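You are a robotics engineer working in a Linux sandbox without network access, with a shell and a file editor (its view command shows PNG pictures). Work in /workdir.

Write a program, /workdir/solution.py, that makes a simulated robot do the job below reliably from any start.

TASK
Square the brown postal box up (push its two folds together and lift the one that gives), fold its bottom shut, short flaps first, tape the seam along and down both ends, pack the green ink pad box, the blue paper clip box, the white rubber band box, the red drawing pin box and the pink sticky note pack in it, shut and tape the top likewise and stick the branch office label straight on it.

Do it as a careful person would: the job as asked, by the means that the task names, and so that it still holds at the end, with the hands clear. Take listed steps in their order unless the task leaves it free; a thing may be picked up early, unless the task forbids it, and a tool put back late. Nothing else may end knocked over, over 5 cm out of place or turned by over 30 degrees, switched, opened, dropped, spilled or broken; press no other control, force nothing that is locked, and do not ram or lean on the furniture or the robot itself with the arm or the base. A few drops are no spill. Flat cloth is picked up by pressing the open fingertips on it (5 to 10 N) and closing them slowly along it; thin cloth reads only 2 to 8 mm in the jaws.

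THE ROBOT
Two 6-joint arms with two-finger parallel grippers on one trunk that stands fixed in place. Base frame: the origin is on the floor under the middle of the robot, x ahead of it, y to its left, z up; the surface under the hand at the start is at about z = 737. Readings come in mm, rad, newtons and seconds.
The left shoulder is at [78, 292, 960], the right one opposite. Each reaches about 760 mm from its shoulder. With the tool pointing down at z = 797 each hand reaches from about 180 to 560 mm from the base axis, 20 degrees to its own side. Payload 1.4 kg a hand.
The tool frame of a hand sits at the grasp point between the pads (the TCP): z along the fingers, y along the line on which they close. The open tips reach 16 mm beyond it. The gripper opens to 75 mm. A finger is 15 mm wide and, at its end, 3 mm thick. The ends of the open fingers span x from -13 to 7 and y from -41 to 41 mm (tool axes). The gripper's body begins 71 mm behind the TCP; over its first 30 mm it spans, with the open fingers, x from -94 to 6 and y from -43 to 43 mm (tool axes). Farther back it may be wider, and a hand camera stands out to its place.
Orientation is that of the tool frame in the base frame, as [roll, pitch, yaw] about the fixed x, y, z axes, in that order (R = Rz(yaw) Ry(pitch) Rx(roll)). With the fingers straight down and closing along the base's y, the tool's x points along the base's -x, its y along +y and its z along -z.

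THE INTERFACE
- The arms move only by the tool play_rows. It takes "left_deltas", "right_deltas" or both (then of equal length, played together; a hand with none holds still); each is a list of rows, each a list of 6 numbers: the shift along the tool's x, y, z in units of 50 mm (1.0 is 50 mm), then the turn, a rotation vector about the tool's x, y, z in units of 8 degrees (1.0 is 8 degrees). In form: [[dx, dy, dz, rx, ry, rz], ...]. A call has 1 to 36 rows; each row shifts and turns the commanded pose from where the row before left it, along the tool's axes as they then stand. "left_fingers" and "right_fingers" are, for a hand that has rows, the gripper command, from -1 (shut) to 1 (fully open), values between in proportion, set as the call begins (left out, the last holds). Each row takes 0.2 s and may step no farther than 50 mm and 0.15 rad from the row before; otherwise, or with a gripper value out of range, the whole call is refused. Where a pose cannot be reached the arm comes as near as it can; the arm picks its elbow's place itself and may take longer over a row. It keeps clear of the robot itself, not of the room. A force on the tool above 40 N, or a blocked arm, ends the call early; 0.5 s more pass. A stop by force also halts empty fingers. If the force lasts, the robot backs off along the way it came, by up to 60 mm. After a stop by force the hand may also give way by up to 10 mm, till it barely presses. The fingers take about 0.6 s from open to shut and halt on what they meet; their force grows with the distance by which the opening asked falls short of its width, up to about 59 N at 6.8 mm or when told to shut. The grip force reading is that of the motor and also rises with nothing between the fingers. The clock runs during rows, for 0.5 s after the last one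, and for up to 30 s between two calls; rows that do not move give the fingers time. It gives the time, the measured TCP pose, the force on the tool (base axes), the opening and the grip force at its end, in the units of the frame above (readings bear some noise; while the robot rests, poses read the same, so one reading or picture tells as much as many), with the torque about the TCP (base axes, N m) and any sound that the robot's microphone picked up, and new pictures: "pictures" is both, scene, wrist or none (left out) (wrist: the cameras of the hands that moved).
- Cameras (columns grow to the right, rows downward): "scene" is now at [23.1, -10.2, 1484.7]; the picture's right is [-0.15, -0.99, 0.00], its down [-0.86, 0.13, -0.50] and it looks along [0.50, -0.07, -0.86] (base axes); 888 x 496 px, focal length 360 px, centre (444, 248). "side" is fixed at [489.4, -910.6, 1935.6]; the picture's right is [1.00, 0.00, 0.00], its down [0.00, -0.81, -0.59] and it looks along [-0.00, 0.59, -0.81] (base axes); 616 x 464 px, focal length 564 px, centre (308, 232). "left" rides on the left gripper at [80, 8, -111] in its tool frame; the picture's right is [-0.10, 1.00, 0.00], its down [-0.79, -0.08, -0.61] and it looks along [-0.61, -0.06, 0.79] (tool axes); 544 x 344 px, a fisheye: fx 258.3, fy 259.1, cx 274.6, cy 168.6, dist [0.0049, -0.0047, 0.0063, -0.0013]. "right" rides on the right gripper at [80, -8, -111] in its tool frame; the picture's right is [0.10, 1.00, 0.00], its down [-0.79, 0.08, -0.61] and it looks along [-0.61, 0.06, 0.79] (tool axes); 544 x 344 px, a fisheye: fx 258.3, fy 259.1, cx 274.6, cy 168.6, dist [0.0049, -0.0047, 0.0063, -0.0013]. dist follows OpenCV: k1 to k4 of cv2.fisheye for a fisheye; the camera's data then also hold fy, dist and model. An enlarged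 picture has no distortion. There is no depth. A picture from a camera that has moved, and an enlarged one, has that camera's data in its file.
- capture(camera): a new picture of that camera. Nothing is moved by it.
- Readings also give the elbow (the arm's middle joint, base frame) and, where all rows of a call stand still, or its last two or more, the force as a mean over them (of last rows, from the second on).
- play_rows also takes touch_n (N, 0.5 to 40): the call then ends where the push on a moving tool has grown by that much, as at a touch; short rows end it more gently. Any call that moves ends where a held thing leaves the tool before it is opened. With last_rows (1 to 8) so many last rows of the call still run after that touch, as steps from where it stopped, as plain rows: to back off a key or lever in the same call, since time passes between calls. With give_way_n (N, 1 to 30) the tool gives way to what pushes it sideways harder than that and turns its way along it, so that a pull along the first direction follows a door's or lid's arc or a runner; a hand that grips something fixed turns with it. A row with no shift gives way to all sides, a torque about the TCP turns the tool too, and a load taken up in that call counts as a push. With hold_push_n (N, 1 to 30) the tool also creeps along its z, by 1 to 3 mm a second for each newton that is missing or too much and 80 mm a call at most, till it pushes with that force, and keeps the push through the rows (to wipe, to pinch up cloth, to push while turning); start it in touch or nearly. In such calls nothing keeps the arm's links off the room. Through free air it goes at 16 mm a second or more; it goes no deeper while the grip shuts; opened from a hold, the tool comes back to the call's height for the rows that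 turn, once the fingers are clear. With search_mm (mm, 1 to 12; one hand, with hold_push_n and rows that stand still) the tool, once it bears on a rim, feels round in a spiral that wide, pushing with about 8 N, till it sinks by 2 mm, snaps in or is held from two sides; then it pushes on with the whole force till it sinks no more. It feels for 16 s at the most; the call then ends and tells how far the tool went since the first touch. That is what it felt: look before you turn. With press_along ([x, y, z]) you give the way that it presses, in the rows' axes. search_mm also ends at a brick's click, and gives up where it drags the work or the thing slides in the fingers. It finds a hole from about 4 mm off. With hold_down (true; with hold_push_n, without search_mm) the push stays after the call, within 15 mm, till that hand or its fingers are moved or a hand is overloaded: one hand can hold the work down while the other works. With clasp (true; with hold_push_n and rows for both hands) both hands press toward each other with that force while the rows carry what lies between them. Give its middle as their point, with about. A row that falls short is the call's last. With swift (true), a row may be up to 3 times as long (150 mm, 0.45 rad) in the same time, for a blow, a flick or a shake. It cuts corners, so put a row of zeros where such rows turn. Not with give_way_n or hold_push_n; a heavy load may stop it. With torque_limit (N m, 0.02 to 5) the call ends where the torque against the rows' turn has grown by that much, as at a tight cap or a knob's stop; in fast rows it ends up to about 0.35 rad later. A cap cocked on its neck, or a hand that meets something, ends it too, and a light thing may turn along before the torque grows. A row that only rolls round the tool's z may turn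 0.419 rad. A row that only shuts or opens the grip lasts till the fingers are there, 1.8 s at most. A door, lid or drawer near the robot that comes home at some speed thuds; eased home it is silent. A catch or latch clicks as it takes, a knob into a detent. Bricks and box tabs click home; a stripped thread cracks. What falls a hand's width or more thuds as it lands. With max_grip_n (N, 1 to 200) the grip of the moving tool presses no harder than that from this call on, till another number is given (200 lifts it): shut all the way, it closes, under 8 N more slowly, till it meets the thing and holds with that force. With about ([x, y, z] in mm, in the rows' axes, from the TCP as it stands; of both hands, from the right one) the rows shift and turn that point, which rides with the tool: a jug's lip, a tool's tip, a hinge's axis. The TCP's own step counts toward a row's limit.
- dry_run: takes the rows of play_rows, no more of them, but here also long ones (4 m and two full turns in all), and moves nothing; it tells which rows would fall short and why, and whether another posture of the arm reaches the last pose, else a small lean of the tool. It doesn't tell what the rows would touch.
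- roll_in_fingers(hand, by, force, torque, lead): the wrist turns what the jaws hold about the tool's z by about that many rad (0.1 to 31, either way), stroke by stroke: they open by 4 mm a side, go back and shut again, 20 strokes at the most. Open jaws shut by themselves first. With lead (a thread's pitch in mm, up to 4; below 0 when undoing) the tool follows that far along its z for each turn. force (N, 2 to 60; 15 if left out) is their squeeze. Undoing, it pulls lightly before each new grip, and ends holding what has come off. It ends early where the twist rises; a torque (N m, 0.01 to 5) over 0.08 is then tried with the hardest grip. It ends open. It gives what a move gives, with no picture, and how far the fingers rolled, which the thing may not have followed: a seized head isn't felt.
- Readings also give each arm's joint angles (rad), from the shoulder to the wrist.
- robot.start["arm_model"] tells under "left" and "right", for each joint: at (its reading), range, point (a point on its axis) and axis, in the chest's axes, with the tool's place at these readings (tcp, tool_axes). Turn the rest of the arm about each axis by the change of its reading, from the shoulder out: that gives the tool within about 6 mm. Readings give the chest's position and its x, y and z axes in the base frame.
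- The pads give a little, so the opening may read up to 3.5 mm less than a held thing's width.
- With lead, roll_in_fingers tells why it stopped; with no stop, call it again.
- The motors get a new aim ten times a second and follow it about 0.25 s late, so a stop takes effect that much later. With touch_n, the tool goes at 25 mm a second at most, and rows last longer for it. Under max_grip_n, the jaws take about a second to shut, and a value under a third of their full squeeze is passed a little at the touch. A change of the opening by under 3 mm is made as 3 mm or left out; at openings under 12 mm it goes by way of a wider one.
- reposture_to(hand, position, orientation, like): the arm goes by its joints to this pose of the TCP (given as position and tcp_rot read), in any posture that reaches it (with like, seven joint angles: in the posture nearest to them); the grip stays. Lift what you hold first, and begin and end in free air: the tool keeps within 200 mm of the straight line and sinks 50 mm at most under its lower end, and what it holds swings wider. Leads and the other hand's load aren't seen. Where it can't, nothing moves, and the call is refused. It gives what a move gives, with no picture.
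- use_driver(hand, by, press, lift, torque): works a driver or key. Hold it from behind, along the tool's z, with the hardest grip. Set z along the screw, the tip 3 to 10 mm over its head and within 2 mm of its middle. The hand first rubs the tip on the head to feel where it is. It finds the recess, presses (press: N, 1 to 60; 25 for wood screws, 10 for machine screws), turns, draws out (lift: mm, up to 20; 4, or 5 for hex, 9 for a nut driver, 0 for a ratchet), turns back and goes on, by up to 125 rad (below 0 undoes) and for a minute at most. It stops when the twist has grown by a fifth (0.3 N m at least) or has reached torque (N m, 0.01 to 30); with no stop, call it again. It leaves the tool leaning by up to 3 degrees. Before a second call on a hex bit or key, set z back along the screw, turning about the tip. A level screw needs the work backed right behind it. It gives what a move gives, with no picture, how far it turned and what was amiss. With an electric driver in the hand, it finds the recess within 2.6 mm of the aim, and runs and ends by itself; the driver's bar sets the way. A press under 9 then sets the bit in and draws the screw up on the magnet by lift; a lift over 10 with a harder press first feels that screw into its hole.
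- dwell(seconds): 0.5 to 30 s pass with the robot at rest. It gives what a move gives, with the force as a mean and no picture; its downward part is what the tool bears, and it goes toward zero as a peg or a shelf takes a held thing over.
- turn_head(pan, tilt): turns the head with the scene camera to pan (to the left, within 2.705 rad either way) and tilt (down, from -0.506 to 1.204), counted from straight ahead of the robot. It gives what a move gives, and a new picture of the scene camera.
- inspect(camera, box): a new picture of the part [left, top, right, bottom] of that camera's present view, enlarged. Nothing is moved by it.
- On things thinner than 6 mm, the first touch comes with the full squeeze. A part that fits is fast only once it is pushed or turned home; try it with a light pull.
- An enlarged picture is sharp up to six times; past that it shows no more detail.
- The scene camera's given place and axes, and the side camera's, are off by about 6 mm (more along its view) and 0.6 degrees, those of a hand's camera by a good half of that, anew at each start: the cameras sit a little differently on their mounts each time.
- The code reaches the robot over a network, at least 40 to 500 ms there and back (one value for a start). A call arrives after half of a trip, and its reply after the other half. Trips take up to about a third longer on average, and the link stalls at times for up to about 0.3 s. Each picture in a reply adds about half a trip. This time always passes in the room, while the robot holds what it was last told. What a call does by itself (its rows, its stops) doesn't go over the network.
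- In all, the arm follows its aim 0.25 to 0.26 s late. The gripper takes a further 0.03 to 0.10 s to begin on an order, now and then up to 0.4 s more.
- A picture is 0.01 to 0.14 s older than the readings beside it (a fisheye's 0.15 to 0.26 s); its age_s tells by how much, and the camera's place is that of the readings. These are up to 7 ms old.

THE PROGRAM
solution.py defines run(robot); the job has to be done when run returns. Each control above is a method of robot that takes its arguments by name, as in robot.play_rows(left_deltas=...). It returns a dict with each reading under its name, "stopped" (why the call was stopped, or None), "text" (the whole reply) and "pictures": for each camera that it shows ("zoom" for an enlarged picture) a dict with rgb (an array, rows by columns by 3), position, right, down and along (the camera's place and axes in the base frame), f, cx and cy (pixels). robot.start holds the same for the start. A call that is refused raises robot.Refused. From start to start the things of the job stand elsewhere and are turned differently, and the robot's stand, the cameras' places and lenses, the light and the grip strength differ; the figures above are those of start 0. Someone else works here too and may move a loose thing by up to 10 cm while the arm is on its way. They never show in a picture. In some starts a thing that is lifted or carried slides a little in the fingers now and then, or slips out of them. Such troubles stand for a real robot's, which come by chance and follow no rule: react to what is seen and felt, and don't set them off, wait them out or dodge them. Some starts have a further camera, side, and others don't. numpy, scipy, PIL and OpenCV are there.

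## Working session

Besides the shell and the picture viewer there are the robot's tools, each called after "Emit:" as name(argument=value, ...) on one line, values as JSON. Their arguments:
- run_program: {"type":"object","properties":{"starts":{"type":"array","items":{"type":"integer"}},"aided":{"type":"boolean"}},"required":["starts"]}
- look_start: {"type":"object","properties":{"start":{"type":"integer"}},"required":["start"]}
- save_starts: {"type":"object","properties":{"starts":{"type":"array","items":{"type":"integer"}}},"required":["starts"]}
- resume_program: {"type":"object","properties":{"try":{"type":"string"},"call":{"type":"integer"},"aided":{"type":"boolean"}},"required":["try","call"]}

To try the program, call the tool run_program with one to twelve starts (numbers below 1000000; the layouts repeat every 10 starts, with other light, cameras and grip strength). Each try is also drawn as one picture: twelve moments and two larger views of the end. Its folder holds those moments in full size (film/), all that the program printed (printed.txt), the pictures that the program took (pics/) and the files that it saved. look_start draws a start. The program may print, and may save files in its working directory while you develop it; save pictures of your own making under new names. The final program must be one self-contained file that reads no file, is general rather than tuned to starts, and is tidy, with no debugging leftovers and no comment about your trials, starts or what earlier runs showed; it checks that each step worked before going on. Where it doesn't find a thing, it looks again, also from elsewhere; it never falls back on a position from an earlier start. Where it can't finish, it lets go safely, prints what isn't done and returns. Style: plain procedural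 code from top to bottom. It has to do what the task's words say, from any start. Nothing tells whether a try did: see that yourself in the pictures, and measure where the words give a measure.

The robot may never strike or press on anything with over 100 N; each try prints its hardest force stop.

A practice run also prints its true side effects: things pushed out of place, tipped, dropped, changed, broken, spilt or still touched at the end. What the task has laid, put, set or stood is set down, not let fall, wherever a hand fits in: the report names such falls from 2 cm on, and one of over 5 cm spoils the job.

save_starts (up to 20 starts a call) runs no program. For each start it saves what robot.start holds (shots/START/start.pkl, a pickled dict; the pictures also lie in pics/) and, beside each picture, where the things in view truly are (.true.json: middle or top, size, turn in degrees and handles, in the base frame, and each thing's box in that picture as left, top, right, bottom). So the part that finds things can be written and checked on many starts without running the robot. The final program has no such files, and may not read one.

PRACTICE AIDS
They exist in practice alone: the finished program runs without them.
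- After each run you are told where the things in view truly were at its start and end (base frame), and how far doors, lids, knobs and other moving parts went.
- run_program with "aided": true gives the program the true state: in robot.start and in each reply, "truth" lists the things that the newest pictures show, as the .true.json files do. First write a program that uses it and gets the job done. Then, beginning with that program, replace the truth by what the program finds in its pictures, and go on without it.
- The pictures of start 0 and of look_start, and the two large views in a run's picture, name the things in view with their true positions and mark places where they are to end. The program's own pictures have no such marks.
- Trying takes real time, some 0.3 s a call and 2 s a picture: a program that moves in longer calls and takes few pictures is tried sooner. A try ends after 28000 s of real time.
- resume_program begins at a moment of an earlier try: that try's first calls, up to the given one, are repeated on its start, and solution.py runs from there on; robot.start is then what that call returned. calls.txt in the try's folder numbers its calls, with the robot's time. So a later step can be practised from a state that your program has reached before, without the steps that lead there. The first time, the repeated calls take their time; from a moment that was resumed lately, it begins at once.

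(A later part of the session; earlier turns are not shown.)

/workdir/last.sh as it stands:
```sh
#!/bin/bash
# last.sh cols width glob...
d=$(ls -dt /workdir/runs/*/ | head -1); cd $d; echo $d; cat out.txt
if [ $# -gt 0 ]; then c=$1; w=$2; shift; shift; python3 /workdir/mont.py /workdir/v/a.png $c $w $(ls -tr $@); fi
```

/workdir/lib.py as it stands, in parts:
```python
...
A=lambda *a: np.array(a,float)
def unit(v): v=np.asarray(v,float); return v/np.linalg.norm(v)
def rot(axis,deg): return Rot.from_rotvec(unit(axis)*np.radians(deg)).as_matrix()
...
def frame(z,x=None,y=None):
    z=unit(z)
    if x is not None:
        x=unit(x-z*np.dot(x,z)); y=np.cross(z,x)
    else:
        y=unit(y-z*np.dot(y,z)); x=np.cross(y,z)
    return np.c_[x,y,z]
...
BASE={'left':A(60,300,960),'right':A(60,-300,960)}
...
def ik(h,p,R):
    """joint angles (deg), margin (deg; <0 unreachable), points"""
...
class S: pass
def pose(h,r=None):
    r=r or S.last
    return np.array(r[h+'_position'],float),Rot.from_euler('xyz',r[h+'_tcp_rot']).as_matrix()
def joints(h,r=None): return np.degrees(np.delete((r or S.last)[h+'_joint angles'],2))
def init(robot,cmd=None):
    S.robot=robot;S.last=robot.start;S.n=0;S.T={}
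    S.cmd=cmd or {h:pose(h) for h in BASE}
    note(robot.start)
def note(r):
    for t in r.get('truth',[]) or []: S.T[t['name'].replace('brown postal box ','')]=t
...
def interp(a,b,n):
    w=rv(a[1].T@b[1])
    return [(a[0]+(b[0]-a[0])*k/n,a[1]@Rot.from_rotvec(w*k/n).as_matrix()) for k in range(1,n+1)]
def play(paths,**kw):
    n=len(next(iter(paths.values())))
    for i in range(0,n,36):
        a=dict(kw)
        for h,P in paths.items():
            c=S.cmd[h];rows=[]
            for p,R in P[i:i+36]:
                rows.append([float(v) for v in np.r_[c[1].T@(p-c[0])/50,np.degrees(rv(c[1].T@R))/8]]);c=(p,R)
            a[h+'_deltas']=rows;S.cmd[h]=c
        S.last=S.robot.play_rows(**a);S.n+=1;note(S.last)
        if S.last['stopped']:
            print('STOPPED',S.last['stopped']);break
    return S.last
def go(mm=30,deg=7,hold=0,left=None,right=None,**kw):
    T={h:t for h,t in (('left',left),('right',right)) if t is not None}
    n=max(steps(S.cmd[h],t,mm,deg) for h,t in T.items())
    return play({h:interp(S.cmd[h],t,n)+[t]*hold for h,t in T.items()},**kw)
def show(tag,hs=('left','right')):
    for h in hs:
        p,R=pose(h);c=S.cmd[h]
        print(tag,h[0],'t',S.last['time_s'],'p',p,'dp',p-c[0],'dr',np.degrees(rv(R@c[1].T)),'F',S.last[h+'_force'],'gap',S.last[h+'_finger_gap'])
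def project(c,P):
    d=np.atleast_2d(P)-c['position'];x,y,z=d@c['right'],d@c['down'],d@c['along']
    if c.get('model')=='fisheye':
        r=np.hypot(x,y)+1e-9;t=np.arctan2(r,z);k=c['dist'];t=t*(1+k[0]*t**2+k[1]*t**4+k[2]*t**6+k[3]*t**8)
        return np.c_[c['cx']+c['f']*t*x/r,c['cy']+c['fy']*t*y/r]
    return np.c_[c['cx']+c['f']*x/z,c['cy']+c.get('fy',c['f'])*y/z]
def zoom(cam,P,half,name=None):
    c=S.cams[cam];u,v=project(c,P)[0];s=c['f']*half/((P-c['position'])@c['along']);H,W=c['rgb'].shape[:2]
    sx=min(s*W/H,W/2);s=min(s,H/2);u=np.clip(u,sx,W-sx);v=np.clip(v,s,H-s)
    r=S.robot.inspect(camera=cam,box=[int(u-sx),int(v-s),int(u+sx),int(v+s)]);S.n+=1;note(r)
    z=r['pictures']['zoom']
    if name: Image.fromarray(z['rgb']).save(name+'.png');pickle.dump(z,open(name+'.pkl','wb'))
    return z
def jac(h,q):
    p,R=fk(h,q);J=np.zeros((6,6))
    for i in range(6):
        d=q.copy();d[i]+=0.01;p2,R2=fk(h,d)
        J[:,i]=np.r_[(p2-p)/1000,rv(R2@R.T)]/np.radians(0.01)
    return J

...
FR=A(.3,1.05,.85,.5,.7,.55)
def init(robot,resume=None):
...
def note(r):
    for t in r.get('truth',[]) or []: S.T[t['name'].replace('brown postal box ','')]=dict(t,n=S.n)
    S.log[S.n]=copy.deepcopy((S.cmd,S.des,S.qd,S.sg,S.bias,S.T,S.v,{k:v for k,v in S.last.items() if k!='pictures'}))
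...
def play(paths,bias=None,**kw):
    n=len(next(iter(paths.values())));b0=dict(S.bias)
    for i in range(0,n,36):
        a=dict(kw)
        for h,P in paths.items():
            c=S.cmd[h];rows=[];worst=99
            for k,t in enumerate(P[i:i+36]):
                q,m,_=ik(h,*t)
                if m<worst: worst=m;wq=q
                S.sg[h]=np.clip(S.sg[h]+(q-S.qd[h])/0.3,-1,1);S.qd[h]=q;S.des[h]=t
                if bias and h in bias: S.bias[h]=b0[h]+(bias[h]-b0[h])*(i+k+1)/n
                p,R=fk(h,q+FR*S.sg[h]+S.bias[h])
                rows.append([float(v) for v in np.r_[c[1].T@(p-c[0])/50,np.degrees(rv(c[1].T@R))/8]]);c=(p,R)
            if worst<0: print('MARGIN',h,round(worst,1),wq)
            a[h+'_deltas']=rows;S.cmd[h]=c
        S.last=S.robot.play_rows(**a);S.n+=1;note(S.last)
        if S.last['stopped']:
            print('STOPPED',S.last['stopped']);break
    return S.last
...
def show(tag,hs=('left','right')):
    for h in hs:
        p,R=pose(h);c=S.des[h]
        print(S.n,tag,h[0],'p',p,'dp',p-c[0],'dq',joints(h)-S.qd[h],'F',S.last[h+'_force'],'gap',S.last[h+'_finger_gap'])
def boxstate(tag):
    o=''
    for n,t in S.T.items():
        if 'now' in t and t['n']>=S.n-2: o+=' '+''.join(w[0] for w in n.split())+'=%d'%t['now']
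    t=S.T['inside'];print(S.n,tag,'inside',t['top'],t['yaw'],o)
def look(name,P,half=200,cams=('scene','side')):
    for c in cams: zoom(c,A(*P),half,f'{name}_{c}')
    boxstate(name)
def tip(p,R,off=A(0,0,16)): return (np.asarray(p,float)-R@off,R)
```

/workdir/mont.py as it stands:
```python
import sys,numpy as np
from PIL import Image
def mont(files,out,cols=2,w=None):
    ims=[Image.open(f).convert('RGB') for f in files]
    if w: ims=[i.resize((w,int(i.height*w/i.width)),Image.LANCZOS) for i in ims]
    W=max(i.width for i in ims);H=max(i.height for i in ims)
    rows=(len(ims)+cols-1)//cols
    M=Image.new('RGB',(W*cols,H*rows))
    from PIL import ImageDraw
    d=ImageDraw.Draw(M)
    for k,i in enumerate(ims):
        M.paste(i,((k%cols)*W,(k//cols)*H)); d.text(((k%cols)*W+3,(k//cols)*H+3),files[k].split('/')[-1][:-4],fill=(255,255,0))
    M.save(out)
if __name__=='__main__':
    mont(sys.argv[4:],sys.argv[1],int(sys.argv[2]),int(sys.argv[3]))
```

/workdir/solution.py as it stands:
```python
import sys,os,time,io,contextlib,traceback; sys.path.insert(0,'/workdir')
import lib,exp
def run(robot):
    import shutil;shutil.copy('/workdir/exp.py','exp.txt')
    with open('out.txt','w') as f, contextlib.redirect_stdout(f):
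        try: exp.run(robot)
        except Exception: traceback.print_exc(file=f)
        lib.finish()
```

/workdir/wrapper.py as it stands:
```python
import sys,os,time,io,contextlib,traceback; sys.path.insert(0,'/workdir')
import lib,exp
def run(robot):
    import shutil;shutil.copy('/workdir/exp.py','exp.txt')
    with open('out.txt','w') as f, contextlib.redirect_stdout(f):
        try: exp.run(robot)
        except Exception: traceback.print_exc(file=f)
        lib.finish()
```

View /workdir/v/a.png

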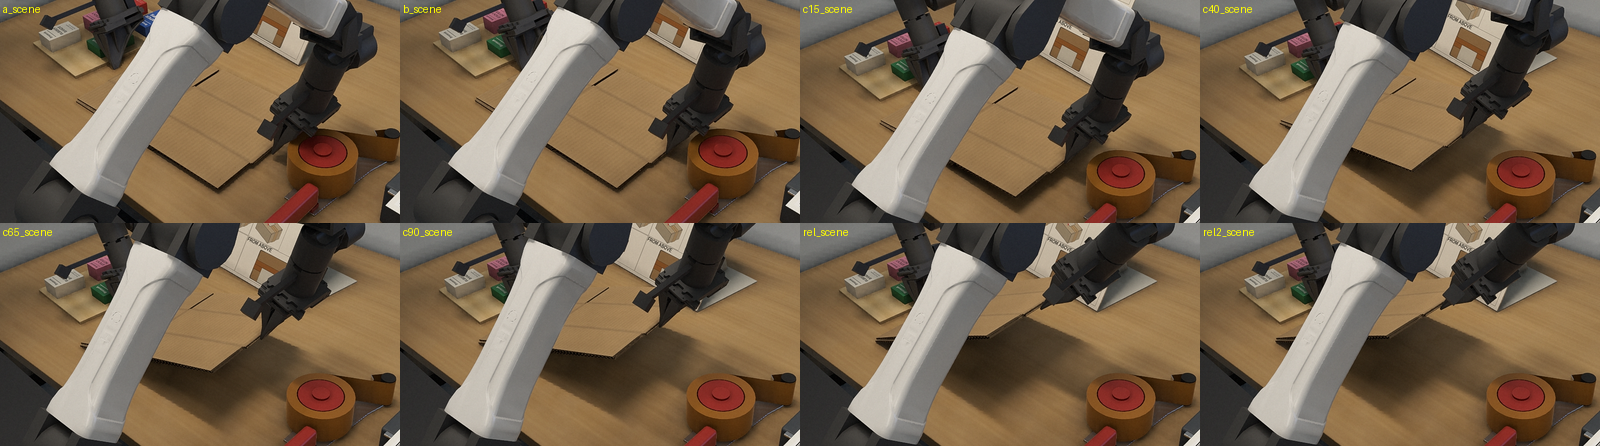

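```bash
cd /workdir; cat > an3.py <<'E'
from lib import *
import sys
np.set_printoptions(precision=2)
L=pickle.load(open(f'runs/{sys.argv[1]}/state.pkl','rb'))
for n in map(int,sys.argv[2:]):
    cmd,des,qd,sg,bias,T,v,r=L[n]
    for h in BASE:
        q=joints(h,r);e=np.radians(q-ik(h,*cmd[h])[0]);J=jac(h,q)
        print(n,h,'tau',J.T@np.r_[r[h+'_force'],r[h+'_moment']],'kp*e',e*A(80,80,80,10,10,10),'W',np.linalg.solve(J.T,e*A(80,80,80,10,10,10)))
E
python3 an3.py 005_start6 12 15 18
```

```text
12 left tau [-0.71  0.05  1.28  1.08  0.16 -0.05] kp*e [-1.4  -1.5   0.32  0.36  0.11 -0.13] W [-4.91  4.48  4.28 -0.25 -0.97  0.42]
12 right tau [-2.51  0.17  0.26  0.12  1.18 -0.33] kp*e [-3.22  1.94  1.97 -0.1   1.29 -0.42] W [-6.61 -7.92 -6.4   0.34 -1.41 -0.53]
15 left tau [-1.72 -2.61 -0.58  0.64  0.1  -0.08] kp*e [-1.64 -1.5  -0.08  0.44  0.23 -0.12] W [-2.05  4.7   4.59 -0.09 -0.29  0.12]
15 right tau [-6.34 -0.88 -0.16  0.39  2.42 -0.71] kp*e [-6.86  1.    0.09  0.33  2.28 -0.77] W [  6.07 -16.74  -0.02   0.24   1.45   0.65]
18 left tau [-3.9  -3.16 -0.77  0.72  0.7  -0.18] kp*e [-3.32 -1.82 -0.4   0.65  0.53 -0.15] W [ 0.17  8.48  5.95 -0.25  0.28 -0.02]
18 right tau [-11.27  -3.26  -1.94   0.08   3.53  -0.99] kp*e [-11.41  -2.21  -2.74   0.64   3.12  -1.13] W [ 16.21 -26.26  11.13  -0.17   3.57   1.76]
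```

```bash
cd /workdir; cat >> lib.py <<'E'
KP=A(80,80,80,10,10,10)
def push(h,t,F,at=A(0,0,12),M=np.zeros(3)):
    """joint offsets that make the tool exert F at tool point `at`"""
    F=np.asarray(F,float)
    return np.degrees(jac(h,ik(h,*t)[0]).T@np.r_[F,np.cross(t[1]@at/1000,F)+M]/KP)
def press(n=6,**kw):
    Fs={h:kw.pop(h) for h in BASE if h in kw}
    return play({h:[S.des[h]]*n for h in Fs},bias={h:push(h,S.des[h],F) for h,F in Fs.items()},**kw)
E
cat > exp.py <<'E'
from lib import *
def run(robot):
    init(robot,('005_start6',5))
    tz=742;u=rot(Z,-87)@X;w=np.cross(Z,u)   # u to the right, w away
    L=A(453,29,tz)-110*u;P=L+220*u
    S.v.update(L=L,P=P,u=u,w=w)
    for f in (10,20,28,34,38):
        press(left=f*u-2*Z,right=-f*u);show(f'f{f}');look(f'a{f}',P+A(-120,0,0),100,['scene'])
    zoom('scene',P+150*u,50,'r_scene');zoom('scene',L,50,'l_scene')
E
```

```text
(no output)
```

Emit:
resume_program(try="005_start6", call=5, aided=true)

```text
start 6: the program ran to its end; ended at 18 s after 12 calls; force stops 0; side effects: post carton is still touched; post carton right is still touched; picture: runs/006_start6/film.png
truly, at the start (base frame, mm): brown postal box middle [453.0, 29.0, 744.0], turned -87.0 degrees; green ink pad box middle [482.0, 236.0, 761.0], turned 87.0 degrees; brown postal box inside top [413.0, 27.0, 820.0], turned -87.0 degrees; blue paper clip box middle [592.0, 231.0, 763.0], turned 87.0 degrees; white rubber band box middle [418.0, 329.0, 765.0], turned 87.0 degrees; red drawing pin box middle [600.0, 320.0, 764.0], turned 87.0 degrees; pink sticky note pack middle [512.0, 324.0, 766.0], turned 87.0 degrees; branch office label middle [492.0, -503.0, 817.0], turned -90.0 degrees; brown postal box back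 bottom flap middle [377.0, -125.0, 753.0], turned to 0.0 degrees (shut 90.0, open 0.0); brown postal box right bottom flap middle [383.0, -160.0, 746.0], turned to -0.0 degrees (shut 90.0, open 0.0); goods board middle [506.0, 280.0, 746.0], turned 87.0 degrees; brown postal box front bottom flap middle [369.0, 25.0, 744.0], turned to 0.0 degrees (shut 90.0, open 0.0); brown postal box left bottom flap middle [371.0, 60.0, 750.0], turned to 0.0 degrees (shut 90.0, open 0.0); brown postal box back wall middle [461.0, -120.0, 753.0], turned to 178.0 degrees (shut 90.0, open 0.0); brown postal box right wall middle [463.0, -156.0, 746.0], turned to 2.0 degrees (shut 90.0, open 0.0); brown postal box left wall middle [451.0, 64.0, 750.0], turned to 2.0 degrees (shut 90.0, open 0.0)
truly, at the end (base frame, mm): brown postal box middle [453.0, 32.0, 744.0], turned -87.0 degrees; green ink pad box middle [482.0, 236.0, 761.0], turned 87.0 degrees; brown postal box inside top [413.0, 30.0, 820.0], turned -87.0 degrees; blue paper clip box middle [592.0, 231.0, 763.0], turned 87.0 degrees; white rubber band box middle [418.0, 329.0, 765.0], turned 87.0 degrees; red drawing pin box middle [600.0, 320.0, 764.0], turned 87.0 degrees; pink sticky note pack middle [512.0, 324.0, 766.0], turned 87.0 degrees; branch office label middle [492.0, -503.0, 817.0], turned -90.0 degrees; brown postal box right wall middle [463.0, -153.0, 746.0], turned to 2.0 degrees (shut 90.0, open 0.0); brown postal box left wall middle [451.0, 67.0, 750.0], turned to 2.0 degrees (shut 90.0, open 0.0); red tape gun middle [447.0, -337.0, 771.0], turned 2.0 degrees; brown postal box left top flap middle [531.0, 71.0, 750.0], turned to 0.0 degrees (shut 90.0, open 0.0); brown postal box right bottom flap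 middle [383.0, -157.0, 746.0], turned to -0.0 degrees (shut 90.0, open 0.0); brown postal box right top flap middle [543.0, -148.0, 746.0], turned to -0.0 degrees (shut 90.0, open 0.0); brown postal box back wall middle [461.0, -118.0, 753.0], turned to 178.0 degrees (shut 90.0, open 0.0); brown postal box left bottom flap middle [371.0, 63.0, 750.0], turned to 0.0 degrees (shut 90.0, open 0.0)
truly, parts that move: brown postal box back bottom flap turns from 90 (shut) to 0 (open) degrees: 0 at the start, 0 to 0 on the way, 0 at the end; brown postal box right bottom flap turns from 90 (shut) to 0 (open) degrees: -0 at the start, -0 to -0 on the way, -0 at the end; brown postal box front bottom flap turns from 90 (shut) to 0 (open) degrees: 0 at the start, 0 to 0 on the way, 0 at the end; brown postal box left bottom flap turns from 90 (shut) to 0 (open) degrees: 0 at the start, 0 to 0 on the way, 0 at the end; brown postal box back wall turns from 90 (shut) to 0 (open) degrees: 178 at the start, 178 to 178 on the way, 178 at the end; brown postal box right wall turns from 90 (shut) to 0 (open) degrees: 2 at the start, 2 to 2 on the way, 2 at the end; brown postal box left wall turns from 90 (shut) to 0 (open) degrees: 2 at the start, 2 to 2 on the way, 2 at the end; brown postal box right top flap turns from 90 (shut) to 0 (open) degrees: -0 at the start, -0 to -0 on the way, -0 at the end
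```

```bash
cd /workdir; ./last.sh 3 520 'a[23]8_scene.png' '[rl]_scene.png'
```

```text
/workdir/runs/006_start6/
6 f10 l p [448.1 143.1 755.8] dp [ 1.3 -4.7  2.4] dq [ 0.4  0.1 -0.6  0.2 -0.6  0.5] F [-4.6, 9.8, 3.0] gap 0.0
6 f10 r p [ 465.6 -227.7  760.4] dp [-1.3  7.7  4.1] dq [ 0.4 -0.5  0.3  0.1 -1.5  0.4] F [1.9, -10.1, 2.3] gap 0.0
7 a10 inside [413.0, 30.0, 820.0] -87.0  rbf=0 lbf=0 bw=178 rw=2 lw=2 rtf=0 ltf=0
8 f20 l p [448.5 139.8 756.8] dp [ 1.7 -8.   3.4] dq [ 0.7  0.1 -0.6 -0.1 -1.   0.8] F [-1.7, 20.1, 3.9] gap 0.0
8 f20 r p [ 465.4 -224.3  760.6] dp [-1.5 11.1  4.3] dq [ 0.7 -0.5  0.3  0.1 -2.   0.6] F [2.2, -18.8, 2.2] gap 0.0
9 a20 inside [413.0, 30.0, 820.0] -87.0  rbf=0 lbf=0 bw=178 rw=2 lw=2 rtf=0 ltf=0
10 f28 l p [448.6 137.4 757.4] dp [  1.8 -10.4   4. ] dq [ 0.8 -0.1 -0.6 -0.3 -1.2  1.1] F [-3.1, 27.3, 3.3] gap 0.0
10 f28 r p [ 464.8 -221.4  761.4] dp [-2.1 14.   5.1] dq [ 1.  -0.5  0.3  0.1 -2.4  0.7] F [1.3, -25.2, 2.4] gap 0.0
11 a28 inside [413.0, 30.0, 820.0] -87.0  rbf=0 lbf=0 bw=178 rw=2 lw=2 rtf=0 ltf=0
STOPPED stopped in row 6 (right hand): the arm was blocked; the commanded pose is now the measured one
12 f34 l p [449.1 143.1 756.2] dp [ 2.3 -4.7  2.8] dq [ 0.4  0.1 -0.6  0.1 -0.6  0.5] F [1.1, 3.8, 2.7] gap 0.0
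12 f34 r p [ 464.6 -228.2  760.8] dp [-2.3  7.2  4.5] dq [ 0.4 -0.5  0.3  0.4 -1.5  0.4] F [0.3, -3.3, 0.9] gap 0.0
13 a34 inside [413.0, 30.0, 820.0] -87.0  rbf=0 lbf=0 bw=178 rw=2 lw=2 rtf=0 ltf=0
14 f38 l p [448.4 143.5 755.8] dp [ 1.6 -4.3  2.4] dq [ 0.4  0.1 -0.7  0.3 -0.6  0. ] F [-2.4, 6.4, 1.6] gap 0.0
14 f38 r p [ 464.6 -229.1  760.3] dp [-2.3  6.3  4. ] dq [ 0.3 -0.5  0.3  0.4 -1.3  0.3] F [1.3, -5.5, 2.4] gap 0.0
15 a38 inside [413.0, 30.0, 820.0] -87.0  rbf=0 lbf=0 bw=178 rw=2 lw=2 rtf=0 ltf=0
calls 17
```

View /workdir/v/a.png

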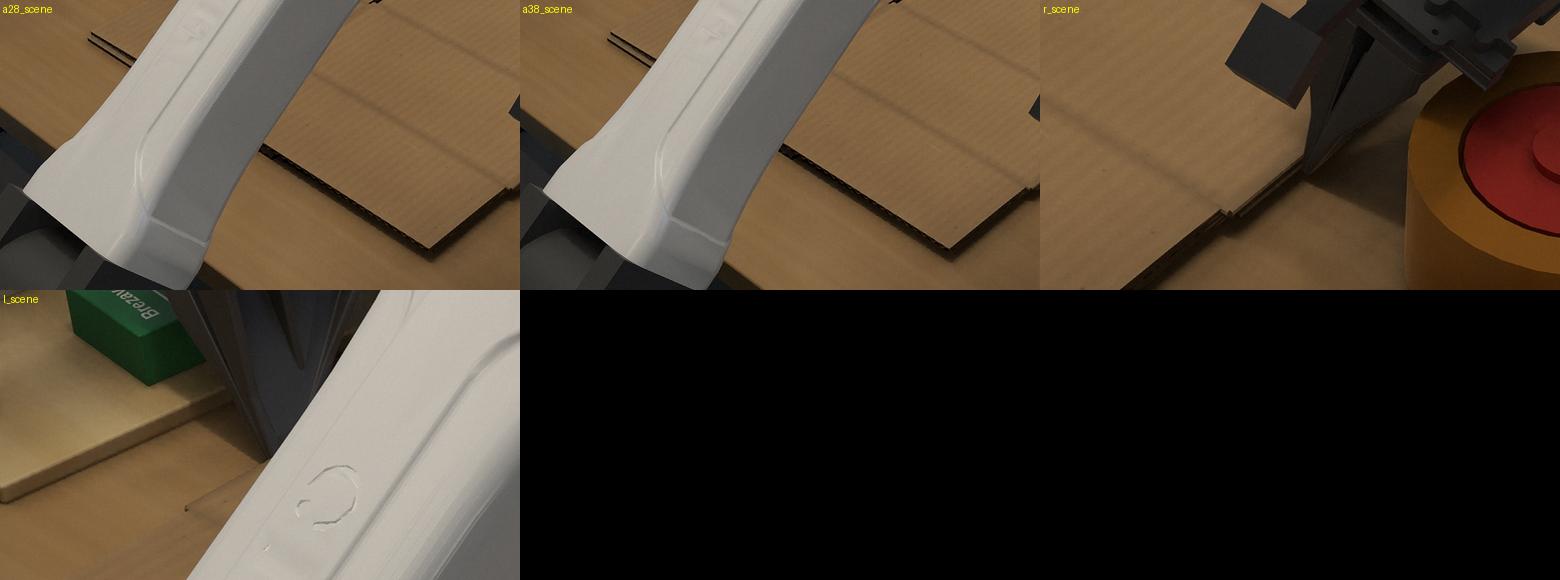

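```bash
cd /workdir; python3 - <<'E'
s=open('lib.py').read()
s=s.replace("S.sg[h]=np.clip(S.sg[h]+(q-S.qd[h])/0.3,-1,1);S.qd[h]=q","d=q-S.qd[h];S.sg[h]=S.sg[h]+(np.sign(d)-S.sg[h])*np.minimum(1,abs(d)/.4);S.qd[h]=q")
s=s.replace("""            print('STOPPED',S.last['stopped']);break
    return S.last
def go(mm=30,deg=6""","""            print('STOPPED',S.last['stopped'])
            for h in paths: resync(h)
            note(S.last);break
    return S.last
def resync(h):
    S.cmd[h]=S.des[h]=pose(h);S.qd[h]=ik(h,*S.des[h])[0];S.sg[h]=np.zeros(6);S.bias[h]=np.zeros(6)
def settle(*hs,tol=1.0,n=4):
    for _ in range(n):
        todo=[h for h in hs if np.linalg.norm(pose(h)[0]-S.des[h][0])>tol]
        if not todo: return
        for h in todo:
            e=S.qd[h]-ik(h,*pose(h))[0];o=FR*S.sg[h]+e
            f=np.where(e*o>0,np.sign(e)*np.maximum(abs(o),.7*FR),.7*FR*np.sign(e))
            S.sg[h]=np.where(abs(e)>.07,f/FR,S.sg[h])
        play({h:[S.des[h]]*2 for h in todo})
def go(mm=30,deg=6""")
open('lib.py','w').write(s)
E
cat > exp.py <<'E'
from lib import *
def run(robot):
    init(robot,('005_start6',5))
    tz=742;u=rot(Z,-87)@X;w=np.cross(Z,u)   # u to the right, w away
    L=A(453,29,tz)-110*u-15*u;P=L+220*u
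    S.v.update(L=L,P=P,u=u,w=w)
    RL=frame(-Z*np.cos(.55)+u*np.sin(.55),x=-w);RR=frame(-Z*np.cos(.4)-u*np.sin(.4),x=-w)
    go(5,left=tip(L-4*u-5*Z,RL),right=tip(P+150*u-5*Z,RR));show('touch')
    press(right=-4*Z);show('table',['right']);z0=pose('right')[0][2]-S.des['right'][0][2]-5
    press(right=0*Z)
    for dz in (3,5,7,9,11):
        go(5,right=tip(P+156*u+(z0+dz)*Z,RR));settle('right');go(2,right=tip(P+150*u+(z0+dz)*Z,RR));show(f'h{dz}',['right'])
        press(left=22*u-2*Z,right=-22*u);show('sq')
        go(3,right=tip(P+150*u+(z0+dz+15)*Z,RR));show('lift',['right'])
        r=robot.inspect(camera='right',box=[200,80,350,175]);S.n+=1;note(r);Image.fromarray(r['pictures']['zoom']['rgb']).save(f'h{dz}_w.png');boxstate('')
        if S.T['back wall']['now']<175: look('open',P);break
        go(5,right=tip(P+150*u+(z0+dz)*Z,RR))
        press(left=-2*Z,right=0*u)
E
```

```text
(no output)
```

Emit:
resume_program(try="005_start6", call=5, aided=true)

```text
start 6: the program ran to its end; ended at 48 s after 33 calls; force stops 0; side effects: post carton is still touched; post carton right is still touched; picture: runs/007_start6/film.png
truly, at the start (base frame, mm): brown postal box middle [453.0, 29.0, 744.0], turned -87.0 degrees; green ink pad box middle [482.0, 236.0, 761.0], turned 87.0 degrees; brown postal box inside top [413.0, 27.0, 820.0], turned -87.0 degrees; blue paper clip box middle [592.0, 231.0, 763.0], turned 87.0 degrees; white rubber band box middle [418.0, 329.0, 765.0], turned 87.0 degrees; red drawing pin box middle [600.0, 320.0, 764.0], turned 87.0 degrees; pink sticky note pack middle [512.0, 324.0, 766.0], turned 87.0 degrees; branch office label middle [492.0, -503.0, 817.0], turned -90.0 degrees; brown postal box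 back bottom flap middle [377.0, -125.0, 753.0], turned to 0.0 degrees (shut 90.0, open 0.0); brown postal box right bottom flap middle [383.0, -160.0, 746.0], turned to -0.0 degrees (shut 90.0, open 0.0); goods board middle [506.0, 280.0, 746.0], turned 87.0 degrees; brown postal box front bottom flap middle [369.0, 25.0, 744.0], turned to 0.0 degrees (shut 90.0, open 0.0); brown postal box left bottom flap middle [371.0, 60.0, 750.0], turned to 0.0 degrees (shut 90.0, open 0.0); brown postal box back wall middle [461.0, -120.0, 753.0], turned to 178.0 degrees (shut 90.0, open 0.0); brown postal box right wall middle [463.0, -156.0, 746.0], turned to 2.0 degrees (shut 90.0, open 0.0); brown postal box left wall middle [451.0, 64.0, 750.0], turned to 2.0 degrees (shut 90.0, open 0.0)
truly, at the end (base frame, mm): brown postal box middle [455.0, 45.0, 744.0], turned -88.0 degrees; green ink pad box middle [482.0, 236.0, 761.0], turned 87.0 degrees; brown postal box inside top [415.0, 44.0, 821.0], turned -88.0 degrees; blue paper clip box middle [592.0, 231.0, 763.0], turned 87.0 degrees; white rubber band box middle [418.0, 329.0, 765.0], turned 87.0 degrees; red drawing pin box middle [600.0, 320.0, 764.0], turned 87.0 degrees; pink sticky note pack middle [512.0, 324.0, 766.0], turned 87.0 degrees; branch office label middle [492.0, -503.0, 817.0], turned -90.0 degrees; brown postal box right wall middle [460.0, -140.0, 751.0], turned to 5.9 degrees (shut 90.0, open 0.0); brown postal box left wall middle [454.0, 81.0, 755.0], turned to 5.9 degrees (shut 90.0, open 0.0); red tape gun middle [447.0, -337.0, 771.0], turned 2.0 degrees; brown postal box left bottom flap middle [374.0, 79.0, 755.0], turned to 0.0 degrees (shut 90.0, open 0.0); brown postal box right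 top flap middle [540.0, -137.0, 751.0], turned to 0.2 degrees (shut 90.0, open 0.0); brown postal box right bottom flap middle [380.0, -141.0, 751.0], turned to -0.0 degrees (shut 90.0, open 0.0); brown postal box back wall middle [459.0, -104.0, 763.0], turned to 174.1 degrees (shut 90.0, open 0.0); brown postal box left top flap middle [534.0, 83.0, 755.0], turned to 0.0 degrees (shut 90.0, open 0.0)
truly, parts that move: brown postal box back bottom flap turns from 90 (shut) to 0 (open) degrees: 0 at the start, 0 to 0 on the way, 0 at the end; brown postal box right bottom flap turns from 90 (shut) to 0 (open) degrees: -0 at the start, -0 to -0 on the way, -0 at the end; brown postal box front bottom flap turns from 90 (shut) to 0 (open) degrees: 0 at the start, 0 to 0 on the way, 0 at the end; brown postal box left bottom flap turns from 90 (shut) to 0 (open) degrees: 0 at the start, 0 to 0 on the way, 0 at the end; brown postal box back wall turns from 90 (shut) to 0 (open) degrees: 178 at the start, 174.1 to 178 on the way, 174.1 at the end; brown postal box right wall turns from 90 (shut) to 0 (open) degrees: 2 at the start, 2 to 5.9 on the way, 5.9 at the end; brown postal box left wall turns from 90 (shut) to 0 (open) degrees: 2 at the start, 2 to 5.9 on the way, 5.9 at the end; brown postal box right top flap turns from 90 (shut) to 0 (open) degrees: -0 at the start, -0 to 0.2 on the way, 0.2 at the end
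```

```bash
cd /workdir; ./last.sh 3 450 '*_[ws]*.png'
```

```text
/workdir/runs/007_start6/
6 touch l p [447.5 162.4 753.7] dp [ 1.7 -3.8  3.1] dq [ 0.2 -0.2 -0.2 -0.2 -0.7  0.5] F [0.8, -0.4, 1.4] gap 0.0
6 touch r p [ 465.6 -229.9  756.8] dp [-0.5 -8.   5.1] dq [-0.4 -1.   0.1  1.   1.9  0.2] F [-0.5, -3.4, 4.2] gap 0.0
7 table r p [ 465.7 -229.   755.9] dp [-0.4 -7.1  4.2] dq [-0.4 -0.8  0.1  0.8  1.5  0. ] F [0.6, -3.1, 6.6] gap 0.0
14 h3 r p [ 463.  -224.2  757.4] dp [-3.1 -2.3 -1.5] dq [-0.3  0.1  0.4  0.3  0.  -0.4] F [-1.6, -0.1, 0.5] gap 0.0
15 sq l p [446.  154.9 755.4] dp [  0.2 -11.3   4.8] dq [ 0.8 -0.2  0.  -0.6 -2.1  0.6] F [-1.1, 18.0, 2.0] gap 0.0
15 sq r p [ 461.  -212.2  759.1] dp [-5.1  9.7  0.2] dq [ 1.   0.1  0.4  0.3 -1.   0.8] F [-1.7, -17.3, 0.2] gap 0.0
16 lift r p [ 460.  -212.   769.8] dp [-6.1  9.9 -4.1] dq [ 1.   0.6  0.5 -0.  -1.   0.9] F [0.0, -18.8, -1.6] gap 0.0
17  inside [416.0, 45.0, 823.0] -88.0  rbf=0 lbf=0 bw=178 rw=2 lw=2 rtf=0 ltf=0
25 h5 r p [ 463.7 -224.   760.4] dp [-2.4 -2.1 -0.5] dq [-0.3  0.1  0.1  0.4  0.  -0.3] F [2.3, 0.0, -0.3] gap 0.0
26 sq l p [445.1 155.1 755.1] dp [ -0.7 -11.1   4.5] dq [ 0.6 -0.2  0.4 -1.  -2.8  0.6] F [-3.3, 18.8, 3.7] gap 0.0
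26 sq r p [ 459.9 -211.7  759.6] dp [-6.2 10.2 -1.3] dq [ 0.8 -0.1  1.1 -0.5 -1.4  1.1] F [1.3, -20.5, -0.9] gap 0.0
27 lift r p [ 460.  -211.5  774.8] dp [-6.1 10.4 -1.1] dq [ 0.8  0.4  0.4  0.5 -1.4  1.3] F [1.4, -17.8, -1.1] gap 0.0
28  inside [416.0, 46.0, 826.0] -88.0  rbf=0 lbf=0 bw=178 rw=2 lw=2 rtf=0 ltf=0
33 h7 r p [ 467.4 -221.4  763.8] dp [1.3 0.5 0.9] dq [ 0.   0.2 -0.7  0.4 -0.1 -0.1] F [2.5, 0.2, -1.6] gap 0.0
34 sq l p [445.2 155.7 755.2] dp [ -0.6 -10.5   4.6] dq [ 0.5 -0.2  0.4 -1.  -2.8  0.6] F [-1.7, 17.0, 2.8] gap 0.0
34 sq r p [ 465.6 -211.8  764.7] dp [-0.5 10.1  1.8] dq [ 0.9  0.1 -0.4  0.2 -1.1  1. ] F [4.5, -18.6, 0.1] gap 0.0
35 lift r p [ 461.8 -211.3  775.3] dp [-4.3 10.6 -2.6] dq [ 1.   0.7 -0.2  0.3 -1.1  1.2] F [1.4, -17.3, -1.9] gap 0.0
36  inside [415.0, 44.0, 821.0] -88.0  rbf=0 lbf=0 bw=174 rw=5 lw=5 rtf=0 ltf=0
38 open inside [415.0, 44.0, 821.0] -88.0  rbf=0 lbf=0 bw=174 rw=5 lw=5 rtf=0 ltf=0
calls 38
```

View /workdir/v/a.png

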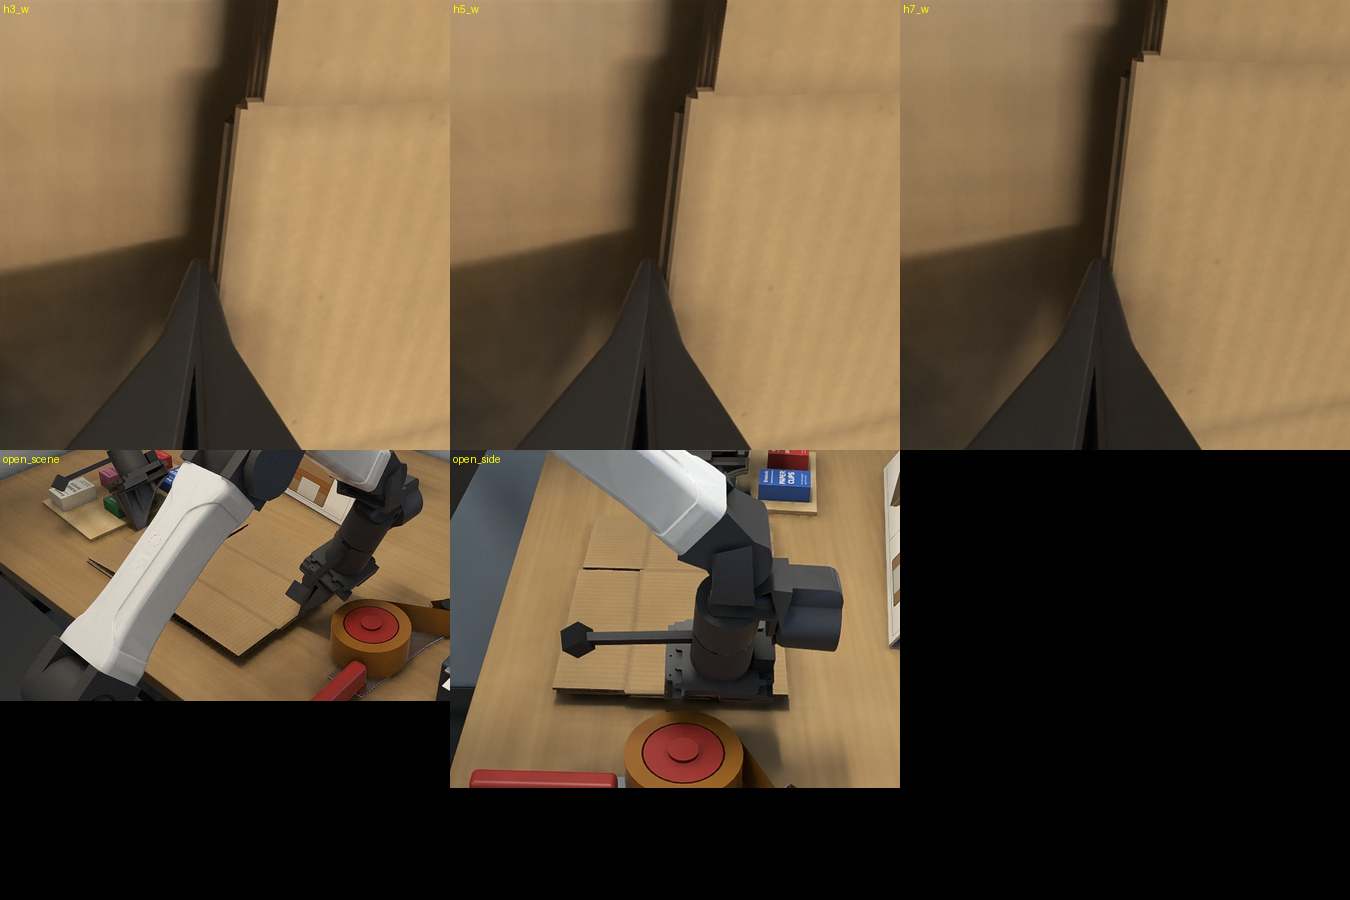

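```bash
cd /workdir; cat > exp.py <<'E'
from lib import *
def run(robot):
    init(robot,('007_start6',38))
    L,P,u,w=[S.v[k] for k in 'LPuw']
    def at(a,r=0):
        t=.4+.4*min(a,90)/90;RR=frame(-Z*np.cos(t)-u*np.sin(t),x=-w)
        return tip(P+3*Z+(150+r)*(u*np.cos(np.radians(a))+Z*np.sin(np.radians(a))),RR)
    a0=6
    for a1,f in ((20,10),(45,4),(70,3),(90,3)):
        path=[at(a) for a in np.linspace(a0,a1,8)[1:]]
        d=unit(path[-1][0]-L)
        t=.55+.3*a1/90;RL=frame(-Z*np.cos(t)+u*np.sin(t),x=-w);TL=tip(L-4*u-4*Z,RL)
        play({'right':path,'left':interp(S.des['left'],TL,7)},bias={'right':push('right',path[-1],-f*d),'left':push('left',TL,f*u-2*Z)});show(f'arc{a1}');look(f'c{a1}',P+50*Z,cams=['scene']);a0=a1
    play({'right':[at(a,3) for a in np.linspace(a0,60,8)[1:]]},bias={'right':np.zeros(6)});show('back');look('back',P+50*Z)
E
```

```text
(no output)
```

Emit:
resume_program(try="007_start6", call=38, aided=true)

```text
start 6: the program ran to its end; ended at 59 s after 11 calls; force stops 0; side effects: post carton left is still touched; post pad is still touched; picture: runs/008_start6/film.png
truly, at the start (base frame, mm): brown postal box middle [453.0, 29.0, 744.0], turned -87.0 degrees; green ink pad box middle [482.0, 236.0, 761.0], turned 87.0 degrees; brown postal box inside top [413.0, 27.0, 820.0], turned -87.0 degrees; blue paper clip box middle [592.0, 231.0, 763.0], turned 87.0 degrees; white rubber band box middle [418.0, 329.0, 765.0], turned 87.0 degrees; red drawing pin box middle [600.0, 320.0, 764.0], turned 87.0 degrees; pink sticky note pack middle [512.0, 324.0, 766.0], turned 87.0 degrees; branch office label middle [492.0, -503.0, 817.0], turned -90.0 degrees; brown postal box back bottom flap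 middle [377.0, -125.0, 753.0], turned to 0.0 degrees (shut 90.0, open 0.0); brown postal box right bottom flap middle [383.0, -160.0, 746.0], turned to -0.0 degrees (shut 90.0, open 0.0); goods board middle [506.0, 280.0, 746.0], turned 87.0 degrees; brown postal box front bottom flap middle [369.0, 25.0, 744.0], turned to 0.0 degrees (shut 90.0, open 0.0); brown postal box left bottom flap middle [371.0, 60.0, 750.0], turned to 0.0 degrees (shut 90.0, open 0.0); brown postal box back wall middle [461.0, -120.0, 753.0], turned to 178.0 degrees (shut 90.0, open 0.0); brown postal box right wall middle [463.0, -156.0, 746.0], turned to 2.0 degrees (shut 90.0, open 0.0); brown postal box left wall middle [451.0, 64.0, 750.0], turned to 2.0 degrees (shut 90.0, open 0.0)
truly, at the end (base frame, mm): brown postal box middle [447.0, 50.0, 747.0], turned -86.0 degrees; green ink pad box middle [482.0, 241.0, 761.0], turned 88.0 degrees; brown postal box inside top [408.0, 45.0, 823.0], turned -86.0 degrees; blue paper clip box middle [592.0, 231.0, 763.0], turned 87.0 degrees; white rubber band box middle [418.0, 329.0, 765.0], turned 87.0 degrees; red drawing pin box middle [600.0, 320.0, 764.0], turned 87.0 degrees; pink sticky note pack middle [512.0, 324.0, 766.0], turned 87.0 degrees; branch office label middle [492.0, -503.0, 817.0], turned -90.0 degrees; brown postal box left wall middle [444.0, 94.0, 789.0], turned to 30.1 degrees (shut 90.0, open 0.0); brown postal box back wall middle [456.0, -82.0, 822.0], turned to 149.9 degrees (shut 90.0, open 0.0); brown postal box left top flap middle [524.0, 99.0, 789.0], turned to 0.0 degrees (shut 90.0, open 0.0); brown postal box right wall middle [459.0, -127.0, 780.0], turned to 30.1 degrees (shut 90.0, open 0.0); brown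 postal box left bottom flap middle [365.0, 89.0, 789.0], turned to 0.0 degrees (shut 90.0, open 0.0); goods board middle [506.0, 280.0, 746.0], turned 87.0 degrees; brown postal box back top flap middle [540.0, -77.0, 822.0], turned to 0.0 degrees (shut 90.0, open 0.0); brown postal box back bottom flap middle [372.0, -88.0, 822.0], turned to 0.0 degrees (shut 90.0, open 0.0)
truly, parts that move: brown postal box back bottom flap turns from 90 (shut) to 0 (open) degrees: 0 at the start, 0 to 0 on the way, 0 at the end; brown postal box right bottom flap turns from 90 (shut) to 0 (open) degrees: -0 at the start, -0 to -0 on the way, -0 at the end; brown postal box front bottom flap turns from 90 (shut) to 0 (open) degrees: 0 at the start, 0 to 0 on the way, 0 at the end; brown postal box left bottom flap turns from 90 (shut) to 0 (open) degrees: 0 at the start, 0 to 0 on the way, 0 at the end; brown postal box back wall turns from 90 (shut) to 0 (open) degrees: 178 at the start, 89.9 to 178 on the way, 149.9 at the end; brown postal box right wall turns from 90 (shut) to 0 (open) degrees: 2 at the start, 2 to 90.1 on the way, 30.1 at the end; brown postal box left wall turns from 90 (shut) to 0 (open) degrees: 2 at the start, 2 to 90.1 on the way, 30.1 at the end; brown postal box right top flap turns from 90 (shut) to 0 (open) degrees: -0 at the start, -0 to 0.2 on the way, 0.2 at the end
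```

```bash
cd /workdir; ./last.sh 3 450 '*_[ws]*.png'
```

```text
/workdir/runs/008_start6/
39 arc20 l p [445.3 159.7 753.7] dp [-0.5 -7.4  2.6] dq [ 0.7 -0.4  0.3 -0.7 -0.7  0.8] F [-0.2, 7.8, 2.6] gap 0.0
39 arc20 r p [ 462.4 -212.5  799.9] dp [ -3.3   1.6 -10.5] dq [ 0.5  1.1  0.2 -0.6  1.   0.2] F [0.6, -9.1, -0.8] gap 0.0
40 c20 inside [416.0, 45.0, 821.0] -88.0  rbf=0 lbf=0 bw=165 rw=14 lw=14 rtf=0 ltf=0
41 arc45 l p [444.9 166.1 752.1] dp [-0.8 -2.   1.9] dq [ 0.  -0.1  0.2 -0.  -0.5  0.2] F [-2.1, 4.6, 4.4] gap 0.0
41 arc45 r p [ 468.3 -198.9  853. ] dp [  4.3 -18.1 -11.3] dq [-1.   0.5  0.  -0.7  4.4 -0.7] F [0.9, -7.6, 0.2] gap 0.0
42 c45 inside [416.0, 60.0, 836.0] -87.0  rbf=0 lbf=0 bw=165 rw=14 lw=14 rtf=0 ltf=0
43 arc70 l p [446.3 171.7 753.4] dp [0.6 2.6 4.1] dq [-0.2 -0.9  0.2  0.5  0.7  0.3] F [-1.6, 4.1, 6.0] gap 0.0
43 arc70 r p [ 459.2 -131.5  893.3] dp [-2.  -4.  -4.8] dq [-0.1  0.3  0.2  0.6  1.2 -0.6] F [0.0, -3.3, 1.0] gap 0.0
44 c70 inside [406.0, 49.0, 822.0] -86.0  rbf=0 lbf=0 bw=115 rw=64 lw=64 rtf=0 ltf=0
45 arc90 l p [446.4 169.8 756.2] dp [ 0.8 -0.   7.6] dq [-0.1 -1.2  0.3  0.5 -0.1  0.8] F [-2.9, 3.5, 7.5] gap 0.0
45 arc90 r p [454.5 -74.3 910. ] dp [-4.1  3.   3.9] dq [ 0.3 -0.2 -0.   0.8 -0.8  0.1] F [3.0, -1.6, 3.6] gap 0.0
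46 c90 inside [407.0, 45.0, 825.0] -86.0  rbf=0 lbf=0 bw=89 rw=90 lw=90 rtf=0 ltf=0
47 back l p [446.4 168.8 757.1] dp [ 0.8 -1.   8.5] dq [-0.1 -1.   0.3  0.5 -0.9  0.8] F [-2.6, 1.8, 6.3] gap 0.0
47 back r p [ 462.6 -149.6  893.6] dp [0.1 2.5 3.5] dq [ 0.2 -0.8  0.7 -0.8 -0.4  0.5] F [-0.4, 0.6, 0.9] gap 0.0
49 back inside [408.0, 45.0, 823.0] -86.0  bbf=0 lbf=0 bw=149 rw=30 lw=30 ltf=0 btf=0
calls 49
```

View /workdir/v/a.png

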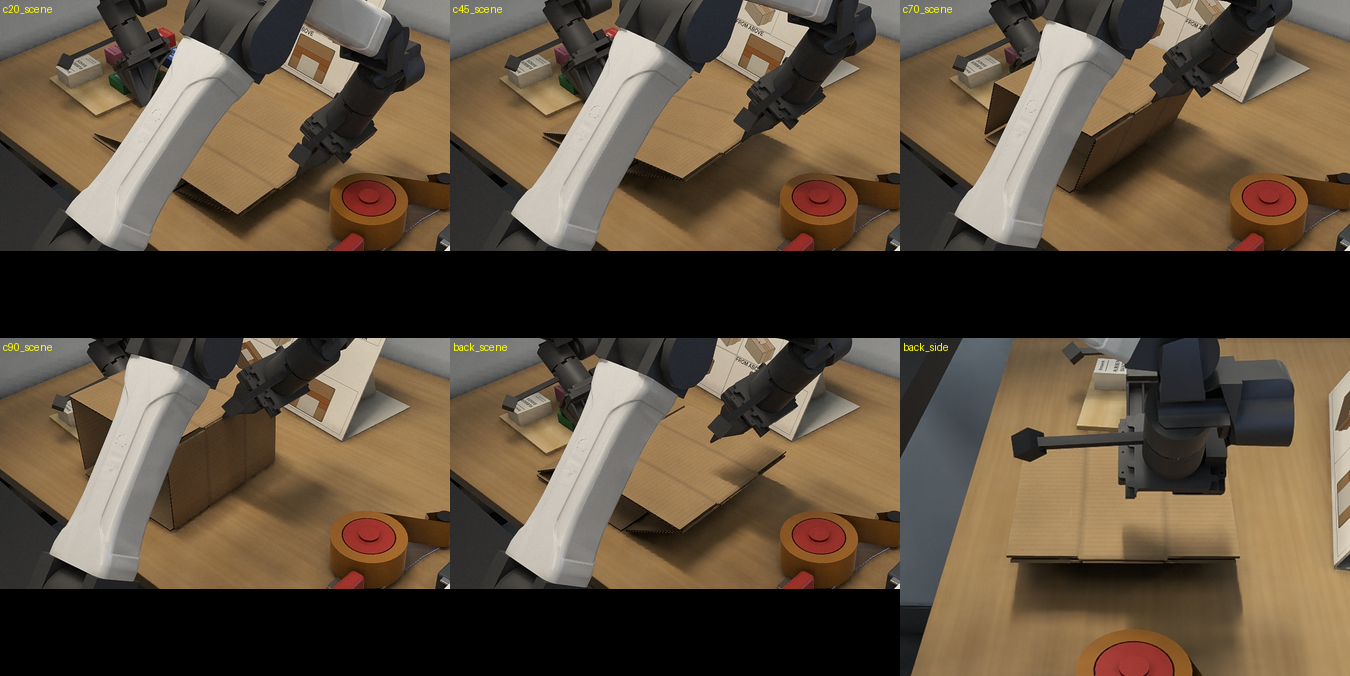

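```bash
cd /workdir
cat > exp.py <<'E'
from lib import *
def run(robot):
    init(robot,('008_start6',46))
    L,P,u,w=[S.v[k] for k in 'LPuw']
    def at(a,r=0):
        t=.4+.4*min(a,90)/90;RR=frame(-Z*np.cos(t)-u*np.sin(t),x=-w)
        return tip(P+3*Z+(150+r)*(u*np.cos(np.radians(a))+Z*np.sin(np.radians(a))),RR)
    robot.dwell(seconds=30);S.n+=1
    play({'right':[at(a,-3) for a in np.linspace(90,20,12)[1:]]},bias={'right':np.zeros(6)});look('back',P+50*Z,cams=['scene'])
    play({'right':[at(a,-8) for a in np.linspace(20,90,12)[1:]]});look('again',P+50*Z,cams=['scene'])
    press(right=-6*Z-2*u);show('p')
    p,R=S.des['left'];go(left=(p-70*u+60*Z,R),bias={'left':np.zeros(6)});look('free',P+50*Z,cams=['scene'])
    a0=90
    for a1 in (110,130):
        play({'right':[at(a,-8) for a in np.linspace(a0,a1,8)[1:]]});show(f'arc{a1}',['right']);look(f'c{a1}',P+50*Z,cams=['scene']);a0=a1
    play({'right':[at(a,0) for a in np.linspace(a0,50,12)[1:]]},bias={'right':np.zeros(6)});look('back2',P+50*Z,cams=['scene'])
E
```

```text
(no output)
```

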